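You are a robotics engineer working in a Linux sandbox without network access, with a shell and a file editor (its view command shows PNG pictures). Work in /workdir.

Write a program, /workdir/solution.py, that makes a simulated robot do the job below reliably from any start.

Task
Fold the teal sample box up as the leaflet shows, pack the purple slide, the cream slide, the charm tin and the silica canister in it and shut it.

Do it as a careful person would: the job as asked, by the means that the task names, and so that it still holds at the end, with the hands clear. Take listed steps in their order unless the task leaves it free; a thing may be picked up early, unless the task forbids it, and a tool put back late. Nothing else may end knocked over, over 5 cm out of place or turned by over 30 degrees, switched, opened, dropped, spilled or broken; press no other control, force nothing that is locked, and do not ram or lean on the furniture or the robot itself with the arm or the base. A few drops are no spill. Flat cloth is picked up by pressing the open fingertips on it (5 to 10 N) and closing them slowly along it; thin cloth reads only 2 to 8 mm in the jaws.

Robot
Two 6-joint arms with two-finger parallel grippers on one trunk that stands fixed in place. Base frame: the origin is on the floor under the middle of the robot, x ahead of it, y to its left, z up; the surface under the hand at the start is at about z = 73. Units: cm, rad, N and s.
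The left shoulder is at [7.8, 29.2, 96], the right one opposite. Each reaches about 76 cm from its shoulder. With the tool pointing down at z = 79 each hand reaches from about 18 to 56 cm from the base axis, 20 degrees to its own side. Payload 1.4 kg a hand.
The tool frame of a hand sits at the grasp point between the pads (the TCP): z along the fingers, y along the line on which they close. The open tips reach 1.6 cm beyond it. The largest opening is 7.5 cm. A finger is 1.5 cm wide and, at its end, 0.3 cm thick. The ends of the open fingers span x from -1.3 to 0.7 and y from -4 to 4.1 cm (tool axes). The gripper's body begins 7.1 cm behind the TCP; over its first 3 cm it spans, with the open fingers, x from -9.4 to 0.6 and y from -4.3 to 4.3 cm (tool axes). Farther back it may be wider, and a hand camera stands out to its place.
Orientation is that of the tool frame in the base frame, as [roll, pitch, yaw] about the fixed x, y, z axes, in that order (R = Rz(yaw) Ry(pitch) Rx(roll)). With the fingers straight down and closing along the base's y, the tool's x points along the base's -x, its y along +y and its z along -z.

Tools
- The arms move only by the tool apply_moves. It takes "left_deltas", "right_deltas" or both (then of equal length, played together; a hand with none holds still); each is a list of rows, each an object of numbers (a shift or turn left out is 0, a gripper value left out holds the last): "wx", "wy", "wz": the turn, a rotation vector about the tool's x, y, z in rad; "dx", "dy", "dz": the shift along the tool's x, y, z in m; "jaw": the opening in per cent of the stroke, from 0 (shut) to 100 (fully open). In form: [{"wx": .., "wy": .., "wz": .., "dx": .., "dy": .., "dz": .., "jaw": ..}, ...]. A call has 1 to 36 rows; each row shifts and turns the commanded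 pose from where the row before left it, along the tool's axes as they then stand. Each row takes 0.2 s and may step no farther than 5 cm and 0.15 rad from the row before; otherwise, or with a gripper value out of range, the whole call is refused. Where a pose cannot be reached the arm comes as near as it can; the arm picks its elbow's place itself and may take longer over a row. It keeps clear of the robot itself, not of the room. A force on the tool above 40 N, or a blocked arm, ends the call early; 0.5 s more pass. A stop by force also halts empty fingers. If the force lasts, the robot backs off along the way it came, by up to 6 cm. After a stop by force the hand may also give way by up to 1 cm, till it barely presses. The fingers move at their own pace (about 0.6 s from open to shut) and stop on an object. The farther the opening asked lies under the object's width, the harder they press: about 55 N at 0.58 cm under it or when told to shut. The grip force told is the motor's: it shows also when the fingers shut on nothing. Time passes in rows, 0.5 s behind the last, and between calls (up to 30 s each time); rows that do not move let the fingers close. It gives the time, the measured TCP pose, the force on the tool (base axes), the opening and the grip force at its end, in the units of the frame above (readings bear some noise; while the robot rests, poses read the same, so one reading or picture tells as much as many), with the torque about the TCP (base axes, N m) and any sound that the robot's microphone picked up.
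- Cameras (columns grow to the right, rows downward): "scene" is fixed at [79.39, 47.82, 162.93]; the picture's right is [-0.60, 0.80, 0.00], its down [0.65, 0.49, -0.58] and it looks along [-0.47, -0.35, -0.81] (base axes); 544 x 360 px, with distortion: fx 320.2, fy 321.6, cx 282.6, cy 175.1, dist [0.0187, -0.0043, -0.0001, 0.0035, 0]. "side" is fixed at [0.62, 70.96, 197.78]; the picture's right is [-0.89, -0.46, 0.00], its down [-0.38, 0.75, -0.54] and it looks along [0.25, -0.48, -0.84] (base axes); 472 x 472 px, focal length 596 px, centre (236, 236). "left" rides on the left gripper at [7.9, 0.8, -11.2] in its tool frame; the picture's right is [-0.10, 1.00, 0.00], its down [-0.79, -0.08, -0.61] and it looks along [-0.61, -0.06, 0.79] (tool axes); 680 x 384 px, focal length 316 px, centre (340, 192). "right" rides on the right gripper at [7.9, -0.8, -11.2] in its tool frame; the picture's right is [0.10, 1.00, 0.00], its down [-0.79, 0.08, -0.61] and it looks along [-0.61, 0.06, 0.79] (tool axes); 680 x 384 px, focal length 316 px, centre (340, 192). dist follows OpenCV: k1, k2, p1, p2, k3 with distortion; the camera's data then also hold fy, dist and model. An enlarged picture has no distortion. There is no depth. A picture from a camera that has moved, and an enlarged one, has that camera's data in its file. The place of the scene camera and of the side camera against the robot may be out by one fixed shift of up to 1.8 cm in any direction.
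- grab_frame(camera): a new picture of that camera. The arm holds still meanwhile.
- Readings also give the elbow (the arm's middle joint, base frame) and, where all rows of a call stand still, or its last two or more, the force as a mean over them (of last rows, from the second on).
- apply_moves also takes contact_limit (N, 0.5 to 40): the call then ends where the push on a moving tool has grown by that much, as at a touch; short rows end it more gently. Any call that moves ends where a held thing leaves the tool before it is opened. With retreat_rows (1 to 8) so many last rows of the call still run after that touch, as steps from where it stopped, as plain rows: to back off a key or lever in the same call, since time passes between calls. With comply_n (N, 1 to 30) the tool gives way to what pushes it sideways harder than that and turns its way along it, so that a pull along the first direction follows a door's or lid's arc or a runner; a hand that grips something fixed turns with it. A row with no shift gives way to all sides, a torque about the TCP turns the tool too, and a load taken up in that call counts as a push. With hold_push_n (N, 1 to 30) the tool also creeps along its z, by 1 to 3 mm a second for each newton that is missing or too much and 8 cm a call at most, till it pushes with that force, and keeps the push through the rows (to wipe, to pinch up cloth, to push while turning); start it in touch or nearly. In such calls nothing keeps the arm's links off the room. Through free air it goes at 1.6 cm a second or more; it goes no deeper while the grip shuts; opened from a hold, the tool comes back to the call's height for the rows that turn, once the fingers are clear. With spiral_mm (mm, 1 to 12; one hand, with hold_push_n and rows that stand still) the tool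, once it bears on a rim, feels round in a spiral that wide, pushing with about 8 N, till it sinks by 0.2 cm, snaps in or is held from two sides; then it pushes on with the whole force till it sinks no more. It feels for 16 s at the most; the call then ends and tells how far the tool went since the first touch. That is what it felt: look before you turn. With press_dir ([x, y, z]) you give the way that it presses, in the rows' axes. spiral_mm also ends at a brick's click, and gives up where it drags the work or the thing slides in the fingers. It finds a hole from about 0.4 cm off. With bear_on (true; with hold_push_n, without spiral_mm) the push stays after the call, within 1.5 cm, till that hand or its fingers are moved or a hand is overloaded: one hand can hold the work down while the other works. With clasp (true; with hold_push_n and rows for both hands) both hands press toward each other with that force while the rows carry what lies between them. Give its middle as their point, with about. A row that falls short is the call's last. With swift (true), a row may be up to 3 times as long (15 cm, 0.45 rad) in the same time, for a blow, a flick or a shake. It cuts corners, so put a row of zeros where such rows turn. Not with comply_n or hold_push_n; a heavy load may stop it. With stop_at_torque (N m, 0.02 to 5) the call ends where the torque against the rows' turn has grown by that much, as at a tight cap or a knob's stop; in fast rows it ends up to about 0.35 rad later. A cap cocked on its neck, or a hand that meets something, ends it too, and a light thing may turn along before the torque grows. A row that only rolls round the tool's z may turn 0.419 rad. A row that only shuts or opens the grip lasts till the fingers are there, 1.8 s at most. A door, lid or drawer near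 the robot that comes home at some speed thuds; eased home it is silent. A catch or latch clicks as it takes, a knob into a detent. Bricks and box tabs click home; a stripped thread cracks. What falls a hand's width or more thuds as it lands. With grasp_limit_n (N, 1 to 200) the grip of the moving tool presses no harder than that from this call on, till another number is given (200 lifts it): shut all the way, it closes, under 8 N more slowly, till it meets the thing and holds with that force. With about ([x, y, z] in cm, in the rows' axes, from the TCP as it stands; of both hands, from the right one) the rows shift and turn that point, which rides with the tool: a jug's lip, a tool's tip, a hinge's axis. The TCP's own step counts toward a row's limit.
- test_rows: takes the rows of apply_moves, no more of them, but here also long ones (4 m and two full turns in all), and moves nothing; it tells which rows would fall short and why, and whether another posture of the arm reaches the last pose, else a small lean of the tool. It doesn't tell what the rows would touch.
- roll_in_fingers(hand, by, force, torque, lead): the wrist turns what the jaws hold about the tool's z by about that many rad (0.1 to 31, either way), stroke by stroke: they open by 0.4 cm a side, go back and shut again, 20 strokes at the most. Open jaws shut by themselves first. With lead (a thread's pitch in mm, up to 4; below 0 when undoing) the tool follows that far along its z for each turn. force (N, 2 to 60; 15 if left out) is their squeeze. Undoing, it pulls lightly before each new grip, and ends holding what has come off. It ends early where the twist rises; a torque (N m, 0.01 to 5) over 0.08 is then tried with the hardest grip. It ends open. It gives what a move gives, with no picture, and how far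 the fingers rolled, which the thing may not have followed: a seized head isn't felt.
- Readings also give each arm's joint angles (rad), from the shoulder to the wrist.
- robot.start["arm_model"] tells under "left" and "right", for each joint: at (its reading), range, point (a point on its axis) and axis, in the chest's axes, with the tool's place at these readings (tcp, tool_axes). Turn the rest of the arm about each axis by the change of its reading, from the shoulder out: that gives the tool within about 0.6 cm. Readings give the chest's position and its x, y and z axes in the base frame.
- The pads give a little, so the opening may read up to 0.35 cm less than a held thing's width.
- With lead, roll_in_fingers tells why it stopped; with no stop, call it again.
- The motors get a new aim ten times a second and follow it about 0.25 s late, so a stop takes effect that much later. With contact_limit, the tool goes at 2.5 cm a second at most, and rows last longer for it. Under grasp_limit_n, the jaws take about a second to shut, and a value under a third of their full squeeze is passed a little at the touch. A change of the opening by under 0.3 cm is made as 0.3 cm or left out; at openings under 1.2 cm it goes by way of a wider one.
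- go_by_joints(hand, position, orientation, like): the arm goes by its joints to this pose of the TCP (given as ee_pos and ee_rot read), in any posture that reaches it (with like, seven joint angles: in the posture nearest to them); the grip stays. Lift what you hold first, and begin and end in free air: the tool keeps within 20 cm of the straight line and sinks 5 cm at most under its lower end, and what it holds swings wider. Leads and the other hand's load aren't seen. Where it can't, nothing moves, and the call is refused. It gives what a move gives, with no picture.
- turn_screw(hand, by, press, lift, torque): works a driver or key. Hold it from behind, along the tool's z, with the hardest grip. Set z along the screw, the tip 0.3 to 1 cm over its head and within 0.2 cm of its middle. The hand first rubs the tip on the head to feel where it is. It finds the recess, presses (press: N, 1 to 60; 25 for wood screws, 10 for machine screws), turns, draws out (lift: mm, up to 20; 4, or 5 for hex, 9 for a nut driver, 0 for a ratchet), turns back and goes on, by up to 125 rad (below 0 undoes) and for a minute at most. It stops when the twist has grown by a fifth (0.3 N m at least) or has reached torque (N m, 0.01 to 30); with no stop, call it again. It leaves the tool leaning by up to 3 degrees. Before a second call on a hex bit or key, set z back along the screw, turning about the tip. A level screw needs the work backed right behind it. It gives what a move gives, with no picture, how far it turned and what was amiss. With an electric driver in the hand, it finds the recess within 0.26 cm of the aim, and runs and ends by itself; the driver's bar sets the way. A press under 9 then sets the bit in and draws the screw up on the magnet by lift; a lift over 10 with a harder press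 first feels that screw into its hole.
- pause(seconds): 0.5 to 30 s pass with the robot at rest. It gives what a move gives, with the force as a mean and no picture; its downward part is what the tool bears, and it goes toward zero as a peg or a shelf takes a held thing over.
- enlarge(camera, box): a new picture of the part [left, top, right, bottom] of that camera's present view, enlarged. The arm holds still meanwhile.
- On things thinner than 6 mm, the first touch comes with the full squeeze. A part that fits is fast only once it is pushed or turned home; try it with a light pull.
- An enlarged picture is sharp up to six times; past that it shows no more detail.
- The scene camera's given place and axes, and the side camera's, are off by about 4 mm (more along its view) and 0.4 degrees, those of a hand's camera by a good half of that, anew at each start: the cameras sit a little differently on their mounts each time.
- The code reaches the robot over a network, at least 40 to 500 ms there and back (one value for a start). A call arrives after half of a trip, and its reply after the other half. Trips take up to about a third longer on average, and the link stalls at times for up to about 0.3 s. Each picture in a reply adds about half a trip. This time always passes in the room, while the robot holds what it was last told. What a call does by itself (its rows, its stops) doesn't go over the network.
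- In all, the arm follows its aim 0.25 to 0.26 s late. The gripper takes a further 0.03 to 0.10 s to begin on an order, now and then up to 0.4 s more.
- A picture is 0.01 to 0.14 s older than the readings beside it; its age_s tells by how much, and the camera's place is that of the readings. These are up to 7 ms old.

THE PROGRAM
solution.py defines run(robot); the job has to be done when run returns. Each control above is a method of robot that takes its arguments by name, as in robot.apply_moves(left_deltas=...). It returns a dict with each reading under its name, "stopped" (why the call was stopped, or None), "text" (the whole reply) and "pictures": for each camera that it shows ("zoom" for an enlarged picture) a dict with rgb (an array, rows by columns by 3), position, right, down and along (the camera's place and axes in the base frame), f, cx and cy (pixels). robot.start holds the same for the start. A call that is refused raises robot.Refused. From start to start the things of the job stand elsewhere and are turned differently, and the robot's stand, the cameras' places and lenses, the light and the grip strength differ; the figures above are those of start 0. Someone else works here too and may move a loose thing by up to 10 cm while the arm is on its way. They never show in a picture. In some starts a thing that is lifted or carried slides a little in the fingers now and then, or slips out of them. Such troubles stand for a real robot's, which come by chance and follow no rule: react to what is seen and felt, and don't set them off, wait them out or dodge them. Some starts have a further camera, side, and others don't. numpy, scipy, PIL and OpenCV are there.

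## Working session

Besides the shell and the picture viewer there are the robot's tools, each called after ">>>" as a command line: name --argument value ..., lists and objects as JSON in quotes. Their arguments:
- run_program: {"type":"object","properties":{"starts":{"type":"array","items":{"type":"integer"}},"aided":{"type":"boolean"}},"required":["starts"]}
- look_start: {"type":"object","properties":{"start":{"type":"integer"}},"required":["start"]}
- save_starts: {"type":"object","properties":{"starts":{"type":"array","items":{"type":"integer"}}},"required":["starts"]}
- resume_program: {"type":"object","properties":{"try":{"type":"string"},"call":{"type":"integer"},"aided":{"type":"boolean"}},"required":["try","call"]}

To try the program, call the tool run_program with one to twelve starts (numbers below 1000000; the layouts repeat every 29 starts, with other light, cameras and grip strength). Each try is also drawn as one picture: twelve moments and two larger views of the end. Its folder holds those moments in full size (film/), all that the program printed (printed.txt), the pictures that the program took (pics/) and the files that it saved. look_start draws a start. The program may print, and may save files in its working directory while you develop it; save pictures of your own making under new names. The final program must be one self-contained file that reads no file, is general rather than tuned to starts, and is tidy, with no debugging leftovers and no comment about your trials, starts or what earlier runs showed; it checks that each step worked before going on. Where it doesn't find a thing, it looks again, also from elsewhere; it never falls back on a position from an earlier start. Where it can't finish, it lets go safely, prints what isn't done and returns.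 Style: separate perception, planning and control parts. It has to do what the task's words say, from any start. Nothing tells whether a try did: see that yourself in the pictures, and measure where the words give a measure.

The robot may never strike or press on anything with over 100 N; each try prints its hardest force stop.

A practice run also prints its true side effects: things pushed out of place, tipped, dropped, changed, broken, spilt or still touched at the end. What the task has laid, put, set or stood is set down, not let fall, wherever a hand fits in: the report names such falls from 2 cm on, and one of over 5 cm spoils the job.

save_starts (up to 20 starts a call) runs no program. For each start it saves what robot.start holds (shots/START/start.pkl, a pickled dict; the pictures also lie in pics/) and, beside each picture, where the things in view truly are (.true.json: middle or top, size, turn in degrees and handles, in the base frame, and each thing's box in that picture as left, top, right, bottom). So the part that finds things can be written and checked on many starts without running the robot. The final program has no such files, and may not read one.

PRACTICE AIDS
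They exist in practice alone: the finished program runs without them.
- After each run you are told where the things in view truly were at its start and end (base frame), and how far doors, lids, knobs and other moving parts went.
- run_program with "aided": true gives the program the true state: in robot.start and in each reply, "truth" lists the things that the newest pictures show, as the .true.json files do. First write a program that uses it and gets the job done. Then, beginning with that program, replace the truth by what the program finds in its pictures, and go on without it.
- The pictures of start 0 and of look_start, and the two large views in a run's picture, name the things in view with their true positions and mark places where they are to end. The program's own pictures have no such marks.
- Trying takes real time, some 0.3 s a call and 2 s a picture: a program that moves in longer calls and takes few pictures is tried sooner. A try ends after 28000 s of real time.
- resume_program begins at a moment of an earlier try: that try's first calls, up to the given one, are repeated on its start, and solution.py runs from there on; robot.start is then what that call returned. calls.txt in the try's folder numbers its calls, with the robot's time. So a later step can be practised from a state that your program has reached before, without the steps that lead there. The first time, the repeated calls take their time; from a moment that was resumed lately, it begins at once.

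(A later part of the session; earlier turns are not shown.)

```bash
cd /workdir && cat src/c_planning.py
```

```text
# ======================================================================================================
# Planning: strokes of a hand, and how well they fit
# ======================================================================================================

MOST_LAG = np.array([0.16, 0.16, 0.16, 0.2, 0.2, 0.2])  # rad; a joint that lags much more counts as blocked
FULL_GRIP = 200


@dataclass
class Aim:
    """A waypoint: the tool's true pose, and the force that it is to exert there with its point `at`."""
    pose: np.ndarray
    opening: float
    box: Box = None  # the shape of the box by then
    push: np.ndarray = (0, 0, 0)
    at: np.ndarray = (0, 0, FINGER_TIP)
    pace: float = 1.0  # cm a row on the way there
    wait: int = 0  # still rows once there
    grip: float = FULL_GRIP
    feel: bool = False  # whether to check there if the push was right


@dataclass
class Stroke:
    """The waypoints of one hand from free air to free air; its fingers may touch the named panels."""
    hand: str
    aims: list
    touches: tuple = ()
    merit: float = 0.0
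    margin: float = 0.0  # room that it needs beyond the usual
    joints: np.ndarray = None


def commanded_joints(belief, hand, aims):
    """The joint commands that bring the soft, miscalibrated arm to the aims, their least margin,
    and by what factor the hardest push is more than the arm can give."""
    arm = belief.arms[hand]
    joints, margin = arm.solve(np.array([aim.pose for aim in aims]))
    torques = arm.torques(joints, [aim.at for aim in aims], [aim.push for aim in aims])
    strain = np.maximum(1, (abs(torques) * MOTOR_GIVE / MOST_LAG).max(1, keepdims=True))
    torques /= strain
    joints = joints - belief.joint_errors(hand, joints - belief[hand, "offset"]) + torques * (MOTOR_GIVE + LINK_GIVE)
    if margin.min() < 0 or abs(np.diff(joints, axis=0)).max(initial=0) > 1.6:
        return joints, -1, strain.max()
    return joints, arm.solve(arm.tool(joints))[1].min(), strain.max()


def finger_distance(points, opening):
    """Lower bound of the distance from points in the tool's frame to the wedge-shaped fingers."""
    x, y, back = points[:, 0], abs(points[:, 1]) - opening / 2, FINGER_TIP - points[:, 2]
    return np.max([-y, (y - 0.3 - 0.32 * back) * 0.95, x - 0.7, (-1.3 - 0.93 * back - x) * 0.73, -back, back - 9], 0)


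def body_distance(points):
    def to_block(centre, half):
        return np.linalg.norm(np.maximum(abs(points - centre) - half, 0), axis=1)

    return np.minimum(to_block((-4.4, 0, -13.1), (5, 4.5, 6)), to_block((5, 0, -13), (5.5, 2.4, 2.6)))


BODY_CORNERS = np.array([*itertools.product((0.6, -9.4), (-4.5, 4.5), (-7.1, -19)),
                         *itertools.product((10.5,), (-2.4, 2.4), (-10.4, -15.6))])


def hand_points(aim):
    """Points on the surface of the hand at an aim."""
    fingers = [(x, side * (aim.opening / 2 + y), FINGER_TIP - back) for side in (1, -1) for back in np.arange(9)
               for x in np.linspace(0.7, -1.3 - 0.93 * back, 2 + back // 2) for y in (0, 0.3 + 0.32 * back)]
    body = itertools.product(np.linspace(0.6, -9.4, 4), np.linspace(-4.5, 4.5, 4), np.linspace(-7.1, -19, 5))
    camera = itertools.product((3, 6, 8.5, 10.5), (-2.4, 0, 2.4), (-10.4, -13, -15.6))
    return moved(aim.pose, [*fingers, *body, *camera])


def hand_room(stroke, points):
    """Least room between a hand along its stroke and some points."""
    local = [(moved(inverse(aim.pose), points), aim.opening) for aim in stroke.aims]
    return min(min(finger_distance(p, opening).min(), body_distance(p).min()) for p, opening in local)


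def clearance(stroke, obstacles):
    """Least room (cm) between the hand and all that it is not to touch."""
    room = 9.0
    for aim in stroke.aims:
        to_tool = inverse(aim.pose)
        others = moved(to_tool, np.vstack([aim.box.cloud(without=stroke.touches), obstacles]))
        everything = np.vstack([others, moved(to_tool, aim.box.cloud())])
        room = min(room, finger_distance(others, aim.opening).min() + 0.8, body_distance(everything).min() - 0.3,
                   moved(aim.pose, BODY_CORNERS)[:, 2].min() - TABLE - 0.5, 9 * (moved(aim.pose, TIP)[2] - TABLE + 0.3))
    return room


LINK_RADII = np.repeat([6.4, 6.4, 3.5], 5)


def link_points(arm, joints):
    """Points along the forearm, the wrist and the hand."""
    _, points, axes = arm.chain(joints)
    ends = np.concatenate([points[:, 2:5], points[:, 4:5] + 14 * axes[:, 5:]], 1)
    shares = np.linspace(0, 1, 5)[:, None]
    return (ends[:, :3, None] + np.diff(ends, axis=1)[:, :, None] * shares).reshape(len(joints), -1, 3)


def trunk_room(arm, joints):
    points = link_points(arm, joints)
    return (np.hypot(np.maximum(points[..., 0] - 18, 0), np.maximum(points[..., 2] - 87, 0)) - LINK_RADII * 0.8).min()


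def arm_room(belief, first, second):
    a, b = (link_points(belief.arms[stroke.hand], stroke.joints).reshape(-1, len(LINK_RADII), 1, 3)
            for stroke in (first, second))
    distances = np.linalg.norm(a[:, None] - b.swapaxes(1, 2), axis=-1)
    return (distances - LINK_RADII - LINK_RADII[:, None]).min()


def comfort(room, enough):
    """Zero where there is room enough, falling to -1 where there is none."""
    return -max(0.0, 1 - room / enough) ** 2


def ranked(belief, strokes, obstacles, keep=40):
    """The strokes that can be made, best first."""
    reachable = []
    for stroke in strokes:
        stroke.joints, margin, strain = commanded_joints(belief, stroke.hand, stroke.aims)
        if margin > 0.03:
            stroke.merit -= 4 * (strain - 1)
            stroke.merit += comfort(margin, 0.2) + comfort(trunk_room(belief.arms[stroke.hand], stroke.joints), 3)
            reachable.append(stroke)
    clear = []
    for stroke in sorted(reachable, key=lambda stroke: -stroke.merit):
        room = clearance(stroke, obstacles) - stroke.margin
        if room > 0:
            stroke.merit += comfort(room, 1.5)
            clear.append(stroke)
        if len(clear) == keep:
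            break
    return sorted(clear, key=lambda stroke: -stroke.merit)


def route(arm, start, goal, obstacles):
    """Free-air poses from one pose to another: up, across with the joints turning evenly, and down."""
    def above(end, height):
        inward = unit((arm.foot - end[:3, 3]) * (1, 1, 0))
        rises = np.array([shifted(end, max(0, height - less - end[2, 3]) * EZ + pull * inward)
                          for less in (0, 3, 6) for pull in (0, 2, 4, 7)] + [end])
        return rises[np.argmax(np.append(arm.solve(rises[:-1])[1] > 0.03, True))]

    best = None
    for height in TABLE + np.array([12, 16, 21, 26, 32]):
        first, last = (arm.solve(above(end, height))[0] for end in (start, goal))
        poses = arm.tool(np.linspace(first, last, 2 + int(abs(last - first).max() / 0.2)))
        room = min(hand_room(Stroke("", [Aim(T, opening) for T in poses]), obstacles) for opening in (0, FULL_OPENING))
        if best is None or room > best[0] + 0.3:
            best = room, [*poses, goal]
        if room > 3:
            break
    return best[1]


SIGHT_LINES = np.array([toward(bearing) * cos(elevation) + EZ * sin(elevation) for elevation in (85, 72, 60, 48)
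                        for bearing in range(0, 360, 90 if elevation > 80 else 30)])


def viewing_strokes(belief, box, points, context, distances, liking):
    """Poses from which a hand's camera sees the points, and as much of their context, past its own fingers.

    `liking` gives the merits of directions from the points to the camera.
    """
    middle = points.mean(0)
    views = list(itertools.product(SIGHT_LINES, distances, range(0, 360, 30)))
    cameras = np.array([pose(middle + distance * line, tool_axes(-line, toward(roll + 1)) @ rotation(EX, -19))
                        for line, distance, roll in views])

    def shown(some):
        local = np.einsum("cpi,cij->cpj", some - cameras[:, None, :3, 3], cameras[:, :3, :3])
        u, v = np.moveaxis(local[..., :2] / np.maximum(local[..., 2:], 1), -1, 0)
        return ((abs(u) < 0.98) & (abs(v) < 0.56) & ((v < -0.17) | (abs(u) > 0.48 + 1.1 * v))).mean(1)

    merits = 3 * shown(points) + shown(context) + liking(np.array([line for line, _, _ in views]))
    for hand in HANDS:
        tools = cameras @ inverse(belief.cameras[hand])
        joints, margin = belief.arms[hand].solve(tools)
        worth = np.where((margin > 0.1) & (tools[:, 2, 3] > TABLE + 7), merits - abs(joints[:, 4:]).sum(1) / 12, -np.inf)
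        for i in np.argsort(-worth)[:40]:
            if np.isfinite(worth[i]):
                yield Stroke(hand, [Aim(tools[i], FULL_OPENING, box)], merit=worth[i], margin=2.5)


# ======================================================================================================
# Planning: the ways to fold
# ======================================================================================================

FOLDING_MOMENT = 0.55  # N cm for each cm of a crease's length


def panel_width(name):
    """How far the free edge lies from the crease, across the panel's middle."""
    panel = PANELS[name]
    reaches = (panel.outline - panel.hinge) @ np.array([-panel.axis[1], panel.axis[0]])
    return reaches[0 if name == "inner" else reaches.argmax()]


def lowest_corner(R):
    """The tool's x of that corner of a fingertip which hangs lowest."""
    return 0.3 if R[2, 0] < 0 else -1.2


def leaning(up, out, axis, lean, flip):
    """Fingers down, closing across the crease, and leaning along it."""
    return rotation(out, lean) @ tool_axes(-up, flip * axis)


def lifting_strokes(box, name, places):
    """Raises a flat panel a little: one finger presses beside the crease, the other grips the free edge.

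    The first pinch has only the card's thickness to hold on to; the second gets under the raised edge.
    """
    point, axis, out, up = box.fold_axes(name)
    span = panel_width(name) + 1.0
    wide = span + 0.6
    for hand, along, lean, flip, swing in itertools.product(HANDS, places, (-28, -15, 0, 15, 28), (1, -1), (32, 28)):
        R = leaning(up, out, axis, lean, flip)
        outer = np.sign(R[:, 1] @ out)
        foot = point + along * axis - 1.0 * out + CARD / 2 * up

        def aim(width, angle, opening, height=0.0, press=0, share=0.0, **more):
            tip = np.array([lowest_corner(R), -outer * width / 2, FINGER_TIP])
            return Aim(tool_pose(foot + height * up, rotation(axis, angle) @ R, tip), opening,
                       box.folded({name: max(angle, 0)}), -press * up, tip + outer * share * width * EY, **more)

        def pinch(press, grip, angle, wait):
            held = dict(press=press, grip=grip)
            return [aim(wide, -2, wide, height=0.3, pace=1.5), aim(wide, -2, wide, press=press / 2, share=0.5),
                    aim(wide, -2, wide, press=press, share=0.3, wait=1, pace=1.5),
                    aim(span, -2, 0, share=0.3, wait=7, **held), aim(span, 5, 0, **held),
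                    aim(span, angle / 2, 0, **held), aim(span, angle, 0, wait=wait, **held),
                    aim(wide - 0.5, angle, wide, press=press / 3, wait=1, pace=2.5),
                    aim(wide, angle - 4, wide, height=1, pace=2), aim(wide, 10, wide, height=1.5, pace=2.5)]

        aims = [aim(wide, 0, wide, height=4), *pinch(25, 12, 20, 3), *pinch(17, 8, swing, 3),
                aim(wide, 5, wide, height=5, pace=2.5)]
        yield Stroke(hand, aims, touched_with(name), merit=(swing - 32) / 20 - abs(lean) / 200)


def touched_with(name):
    return (*creases_under(name), "base", *children(name))


def children(name):
    return [child for child in CREASES if name in creases_under(child)[1:]]


def rest_angle(folded_to):
    """Where a crease springs back to from this angle."""
    return 0.56 * folded_to


def crease_moment(name, angle, rest):
    """What it takes (N cm) to bend a crease to this angle from where it rests."""
    panel = PANELS[name]
    springy = max(15, 0.75 * rest)
    return FOLDING_MOMENT * np.ptp(panel.outline @ panel.axis) * np.clip((angle - rest) / springy, 0, 1)


def sweeping_strokes(box, name, places, end, outermost=None, depth=1.6, tilts=(20, 10, 0)):
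    """Folds a raised panel over with the pad of the trailing finger, and eases it back.

    Where more panels follow, the pad slides under the outermost one like a ramp, so that they do not buckle.
    """
    point, axis, out, up = box.fold_axes(name)
    outermost = outermost or name
    edge = box.crease(outermost)[0] + panel_width(outermost) * np.cross(box.direction(EZ, outermost), axis) - point
    width, first = math.hypot(edge @ out, edge @ up), math.degrees(math.atan2(edge @ up, edge @ out))
    for hand, along, tilt, lean, flip in itertools.product(HANDS, places, tilts, (-30, -15, 0, 15, 30), (1, -1)):
        R = rotation(axis, -tilt) @ leaning(up, out, axis, lean, flip)
        tip = np.array([lowest_corner(R), np.sign(R[:, 1] @ out) * FULL_OPENING / 2, FINGER_TIP])
        down = -up * cos(tilt) - out * sin(tilt)

        def aim(angle, rest, aside=np.zeros(3), **more):
            radial, normal = out * cos(angle) + up * sin(angle), up * cos(angle) - out * sin(angle)
            if angle < 90 - tilt:
                offset, lever = (width - 0.2) * radial + min(depth, (width * sin(angle) - 0.1) / cos(tilt)) * down, width
            else:
                offset, lever = (width - depth) * radial - CARD / 2 * normal, width - depth
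            push = normal * crease_moment(name, angle, rest) / lever - 1.5 * up * (width * sin(angle) < 1.2)
            return Aim(tool_pose(point + along * axis + offset + aside, R, tip), FULL_OPENING,
                       box.folded({name: angle}), push, tip, **more)

        rest = rest_angle(end)
        ready = aim(first, first, (1.4 + 1.6 * sin(tilt)) * out)
        aims = [raised(ready, 5), ready]
        aims += [aim(angle, first, pace=0.7, feel=angle > 60) for angle in first + (end - first) * np.linspace(0, 1, 11) ** 1.3]
        aims += [aim(end, first, feel=True, wait=2)]
        aims += [aim(angle, rest) for angle in np.linspace(end, rest - 14, 6)[1:]]
        aims += [aim(rest - 14, rest, -(depth + 0.5) * down, pace=2)]
        aims += [raised(aims[-1], 3)]
        yield Stroke(hand, aims, touched_with(name), merit=(tilt - tilts[0]) / 60 - abs(lean) / 300)


SHUT_FINGERS = np.array([(x, side * (0.3 + 0.32 * back), FINGER_TIP - back) for back in np.arange(0, 7, 0.25)
                         for x in np.linspace(0.5, -1.3 - 0.93 * back, 4) for side in (1, -1)])
TIP = np.array([0, 0, FINGER_TIP])


def touching(box, name, R, spot, rest, off=0.0, **more):
    """The aim at which the shut fingers, their tip over a spot (x, y) of a panel, meet its outer face."""
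    frame, panel = box.frames[name], PANELS[name]
    local = (SHUT_FINGERS - TIP) @ R.T @ frame[:3, :3] + (*spot, 0)
    over = ((local[:, :2] > panel.outline.min(0)) & (local[:, :2] < panel.outline.max(0))).all(1)
    first = np.argmax(np.where(over, local[:, 2], -9))
    lever = np.cross(local[first] - (*panel.hinge, 0), EZ) @ (*panel.axis, 0)
    push = frame[:3, 2] * crease_moment(name, box.angles[name], rest) / max(lever, 2)
    tip = moved(frame, (*spot, -local[first, 2] - off))
    return Aim(tool_pose(tip, R, TIP), 0, box, push, SHUT_FINGERS[first], **more)


def raised(aim, by, **changes):
    return replace(aim, **dict(pose=shifted(aim.pose, by * EZ), push=np.zeros(3), wait=0, pace=2, feel=False) | changes)


def ear_strokes(box, name, end):
    """Carries an ear round its upright crease, then stands its side wall up again.

    The fingers meet the ear low and far out: a push high up would tip the wall in and jam the ear on the floor.
    """
    side, first = PANELS[name].parent, box.angles[name]
    box = box.folded({side: 84})
    point, axis, out, inward = box.fold_axes(name)
    sx, sy = np.sign(PANELS[name].hinge)
    for hand, lean, overhang, facing in itertools.product(HANDS, (18, 27, 36), (-15, -5, 5, 15, 25), (50, 75, 100, 125)):
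        fingers = -EZ - out * math.tan(math.radians(lean)) - inward * (1, 1, 0) * math.tan(math.radians(overhang))
        R = tool_axes(fingers, rotation(axis, facing) @ inward)

        def on_ear(angle, rest, **more):
            height, radius = (np.interp(angle, (40, 100), ends) for ends in ((1.7, 3.0), (4.5, 4.2)))
            spot = sx * (HALF_LENGTH + height), sy * (7.33 + radius)
            return touching(box.folded({name: angle}), name, R, spot, rest, **more)

        def on_side(angle, **more):
            return touching(box.folded({side: angle, name: rest}), side, R, (sx * 14.8, sy * 4.5), 80, **more)

        rest = rest_angle(end)
        ready = on_ear(first, first, off=1.8)
        aims = [raised(ready, 6), ready]
        aims += [on_ear(angle, first, pace=0.7, feel=angle > 60) for angle in np.linspace(first, end, 9)]
        aims += [on_ear(end, first, feel=True, wait=2)]
        aims += [on_ear(angle, rest) for angle in np.linspace(end, rest - 25, 5)[1:]]
        ready = on_side(66, off=0.7)
        aims += [raised(aims[-1], 4.5), raised(ready, 3.2), ready, on_side(100, pace=0.7, wait=1), on_side(72, off=0.5, pace=0.5)]
        aims += [raised(aims[-1], 4)]
        contact = moved(inverse(aims[3].box.frames[name]) @ aims[3].pose, aims[3].at)
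        tipping = (abs(contact[0]) - HALF_LENGTH) / (abs(contact[1]) - 7.33)
        yield Stroke(hand, aims, (side, *children(side)), merit=-2 * max(0, tipping - 0.4) - abs(facing - 75) / 200 - abs(overhang + 5) / 150)


def righting_strokes(box, side):
    """Stands a side wall up that leans outward."""
    point, axis, out, up = box.fold_axes(side)
    for hand, along, tilt, lean, flip in itertools.product(HANDS, (-3, 0, 3), (20, 10, 0), (-25, 0, 25), (1, -1)):
        R = rotation(axis, -tilt) @ leaning(up, out, axis, lean, flip)

        def aim(angle, **more):
            return touching(box.folded({side: angle}), side, R, (np.sign(PANELS[side].hinge[0]) * 14.8, along), 80, **more)

        ready = aim(box.angles[side] - 5, off=1)
        aims = [raised(ready, 4), ready, aim(90, pace=0.7), aim(101, pace=0.7, wait=1), aim(75, off=0.5, pace=0.5)]
        yield Stroke(hand, aims + [raised(aims[-1], 4)], (side, *children(side)),
                     merit=tilt / 100 - abs(lean) / 200)


FRONT = ("front", "top", "inner")


def rolling_strokes(box, places):
    """Raises the front wall, rolls the inner wall over the ears and pinches both till the tabs are home."""
    point, axis, out, up = box.fold_axes("front")
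    first = np.array([box.angles[name] for name in FRONT])
    free_edge, inset = -14.225 - panel_width("inner"), 1.5
    for hand, along, lean, flip in itertools.product(HANDS, places, (-15, 0, 15), (1, -1)):
        upright = leaning(up, out, axis, lean, flip)
        leading = -np.sign(upright[:, 1] @ out)

        def aim(angles, tilt, push=0.0, pull=0.0, opening=None, aside=np.zeros(3), **more):
            """The leading finger meets the inner wall near its free edge; the other backs the front wall."""
            shape = box.folded(dict(zip(FRONT, angles)))
            R, slope = rotation(axis, -tilt) @ upright, sum(angles)
            target = shape.point(-along, free_edge + inset, 0, "inner")
            if slope < 108 - tilt:
                edge = shape.point(-along, free_edge + 0.2, 0, "inner")
                down = -up * cos(tilt - 18) - out * sin(tilt - 18)
                target = edge + down * min(inset, (edge[2] - TABLE - 0.3) / cos(tilt - 18))
            if opening is None:
                opening = (shape.point(0, -13, 0, "front") - target) @ out / cos(tilt)
            at = np.array([lowest_corner(R), leading * (opening / 2 + 0.3 * (slope < 180 - tilt)), FINGER_TIP])
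            force = push * shape.direction(EZ, "inner") * (1 if slope < 185 else EZ) - pull * out
            return Aim(tool_pose(target + aside, R, at), opening, shape, force, at, **more)

        ready = aim(first, 42, opening=0, aside=2 * out)
        aims = [raised(ready, 4), ready]
        aims += [aim((front, first[1] + 6 * share, first[2] + 6 * share), 42, 1.2 * share, opening=0)
                 for front, share in zip(np.linspace(first[0], 93, 5), np.linspace(0, 1, 5))]
        aims += [aim((93, 22, 12), 35, 2.5, 0.5, 0), aim((93, 38, 13), 28, 2.5, 0.5, 2),
                 aim((93, 54, 13), 20, 2.6, 0.7, 5), aim((93, 70, 13), 14, 2.8, 1, 6.2)]
        aims += [aim((91, 80, inner), tilt, 5, 1.5, pace=0.6, feel=True) for inner, tilt in ((18, 10), (30, 6), (45, 3))]
        shut = box.folded(dict.fromkeys(FRONT, 90))

        def astride(height, opening, press=0, **more):
            at = np.array([lowest_corner(upright), -leading * opening / 2, FINGER_TIP])
            target = box.point(-along, -HALF_WIDTH - CARD / 2, CARD + height)
            return Aim(tool_pose(target, upright, at), opening, shut, -press * up, at * (1, 0, 1), **more)

        aims += [astride(1.5, 3.9, 7, pace=0.6), astride(0, 3.6, 9, pace=0.6, wait=1), astride(0.3, 3.6, wait=1),
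                 replace(astride(0.3, 0.9, wait=8, grip=25), opening=0), astride(0.3, 1.0, wait=1)]
        aims += [replace(aims[-1], opening=3.5, wait=3)]
        aims += [raised(aims[-1], 7)]
        yield Stroke(hand, aims, (*FRONT, "base"), merit=-abs(lean) / 100 - abs(along) / 30)


def holding_strokes(box, hand, spots, press=20):
    """Pins the box down with both fingertips."""
    for (x, y), bearing, lean, flip in itertools.product(spots, range(0, 360, 30), (15, 30), (1, -1)):
        R = tool_axes(-EZ * cos(lean) - toward(bearing) * sin(lean), flip * toward(bearing))
        tip = np.array([lowest_corner(R), 0, FINGER_TIP])

        def aim(height, press=0, **more):
            return Aim(tool_pose(box.point(x, y, CARD + height), R, tip), 6, box, -press * EZ, tip, **more)

        yield Stroke(hand, [aim(8), aim(0.8, pace=2), aim(0, press / 3, pace=0.6), aim(0, press, wait=1)],
                     ("base", "front", "back", "lid"))


LID = ("back", "lid", "flap", "wing+", "wing-")


def on_lid(box, R, along, back, lid, press=0.0, **more):
    """The aim at which the shut fingers hold the lid at these angles, and press that much harder than it takes."""
    spot = along, np.interp(back + lid, (30, 80, 140), (25.2, 23, 19.5))
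    aim = touching(box.folded({"back": back, "lid": lid}), "lid", R, spot, -20, **more)
    return replace(aim, push=aim.push + press * unit(aim.push))


def lid_pushes(box, R, along, *ends):
    """Aims that get behind the lid and push it to these angles of back wall and lid; R has the fingers upright."""
    def aim(back, lid, **more):
        tilt = np.interp(back + lid, (20, 120), (52, 30))
        return on_lid(box, rotation(box.crease("back")[1], -tilt) @ R, along, back, lid, **more)

    first = box.angles["back"], box.angles["lid"]
    ready = aim(*first, off=2.5, pace=2)
    ready = replace(ready, push=np.zeros(3))
    behind = replace(ready, pose=shifted(ready.pose, 5 * box.direction(EY)))
    course = [*np.linspace(first, (90, max(first[1], 14)), 6), *ends]
    return [raised(behind, 11), behind, ready] + [aim(*angles, pace=1.3) for angles in course]


def raising_strokes(box):
    """Hoists the lid by its flap till the fingers can get behind it, then pushes the back wall upright."""
    point, axis, out, up = box.fold_axes("back")
    first = np.array([box.angles[name] for name in ("back", "lid", "flap")])
    for hand, along, lean, flip in itertools.product(HANDS, (-4, 0, 4), (-30, -15, 0, 15, 30), (1, -1)):
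        upright = leaning(up, out, axis, lean, flip)

        def on_flap(angles, opening, lift=0.0, back=0.0, **more):
            shape = box.folded(dict(zip(("back", "lid", "flap"), angles)))
            R = rotation(axis, min(sum(angles), 90) - 90) @ upright
            return Aim(tool_pose(shape.point(along, 30.3 + back, CARD / 2, "flap"), R, TIP), opening, shape,
                       lift * shape.direction(EZ, "lid"), **more)

        taken, top, rest = first + (0, 0, 12), np.array([60, 4, 32]), np.array([25, 2, first[2]])
        aims = [on_flap(taken, 3.2, back=8), on_flap(taken, 3.2, back=3, pace=2), on_flap(taken, 3.2),
                on_flap(taken, 0, wait=6, grip=10)]
        aims += [on_flap(angles, 0, 1, grip=10, pace=1.5) for angles in np.linspace(taken, top, 7)[1:]]
        aims += [on_flap(angles, 0, grip=10, pace=1.5) for angles in np.linspace(top, rest, 4)[1:]]
        aims += [on_flap(rest, 3.2, wait=3), on_flap(rest, 3.2, back=4.5, pace=2)]
        pushes = lid_pushes(aims[-1].box, upright, along, (90, 18))
        aims += pushes + [replace(aim, push=aim.push / 2, pace=2) for aim in pushes[-3:2:-1]]
        aims += [replace(aims[-1], pose=shifted(aims[-1].pose, 4 * out), push=np.zeros(3))]
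        yield Stroke(hand, aims + [raised(aims[-1], 8)], LID, merit=-abs(lean) / 100 - abs(along) / 30)


def shutting_strokes(box):
    """Pushes back wall and lid over from behind till the lid begins to come down."""
    point, axis, out, up = box.fold_axes("back")
    for hand, along, lean, flip in itertools.product(HANDS, (-4, 0, 4), (-30, -15, 0, 15, 30), (1, -1)):
        aims = lid_pushes(box, leaning(up, out, axis, lean, flip), along, (90, 32), (90, 45), (90, 57))
        yield Stroke(hand, aims, LID, merit=-abs(lean) / 100 - abs(along) / 30)


def before_box(box):
    """Orientations that lean out over the front wall with the camera toward the lid, and their merits."""
    for tilt, bearing in itertools.product((30, 38), (-30, -15, 0, 15, 30)):
        inward = rotation(EZ, bearing) @ box.direction(EY)
        yield tool_axes(inward * sin(tilt) - EZ * cos(tilt), inward), -abs(bearing) / 100 - (tilt - 30) / 50


def rim_holding_strokes(box, hand, press=12):
    """Pins the box down by the outer edge of its front wall, with the end of the shut fingers."""
    for along, (R, merit) in itertools.product((-4, 0, 4), before_box(box)):
        def aim(height, press=0, out=0, **more):
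            at = TIP - 0.4 * EX
            return Aim(tool_pose(box.point(along, -HALF_WIDTH - out, RIM + height), R, at), 0, box, -press * EZ, at, **more)

        yield Stroke(hand, [aim(3, out=5), aim(1.2, pace=2), aim(0, press / 3, pace=0.6), aim(0, press, wait=1)],
                     (*FRONT, "base"), merit - abs(along) / 20)


def tucking_strokes(box, hand):
    """Straddles the lid's front corner: one finger bends the springy flap in, the other brings the lid down."""
    point, axis, out, up = box.fold_axes("front")
    lid, flap = box.angles["lid"], box.angles["flap"]
    for along, lean, flip in itertools.product((-3, 0, 3), (-30, -15, 0, 15, 30), (1, -1)):
        upright = leaning(up, out, axis, lean, flip)

        def aim(back, lid, angle, opening=5.0, free=0.0, press=0.6, **more):
            shape = box.folded({"back": back, "lid": lid, "flap": angle})
            outer = shape.point(along, 27.87 + 3.0, -free, "flap")
            x, y, z = moved(inverse(shape.frames["lid"]), outer)
            inner = shape.point(along, y - math.sqrt(opening ** 2 - z ** 2), 0, "lid")
            R = rotation(axis, -math.degrees(math.asin((inner - outer) @ up / opening))) @ upright
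            at = np.array([lowest_corner(R), np.sign(R[:, 1] @ out) * opening / 2, FINGER_TIP])
            bending = 0 if free else crease_moment("flap", angle, flap) / 3.0
            push = bending * shape.direction(EZ, "flap") + press * shape.direction(EZ, "lid")
            return Aim(tool_pose(outer, R, at), opening, shape, push, at, **more)

        ready = aim(90, lid, flap, press=0)
        aims = [raised(ready, 5), raised(ready, 1.2), aim(90, lid + 1, flap + 8, pace=0.6, wait=1)]
        aims += [aim(*angles, pace=0.6) for angles in np.linspace((90, lid + 1, flap + 8), (87, 63, 104), 6)[1:]]
        aims += [aim(87, 70, 104, pace=0.6), aim(87, 77, 101, pace=0.6, wait=1)]
        aims += [aim(87, 77, 90, 6.5, 2.5, 1.5, wait=2)]
        aims += [aim(88, angle, 90, 6.5, 3.2, press, pace=0.6) for angle, press in ((84, 3), (90, 4), (92, 7), (90, 0))]
        yield Stroke(hand, aims + [raised(aims[-1], 1.5, pace=0.5), raised(aims[-1], 7)], (*LID, *FRONT),
                     -abs(lean) / 100 - abs(along) / 20)
```

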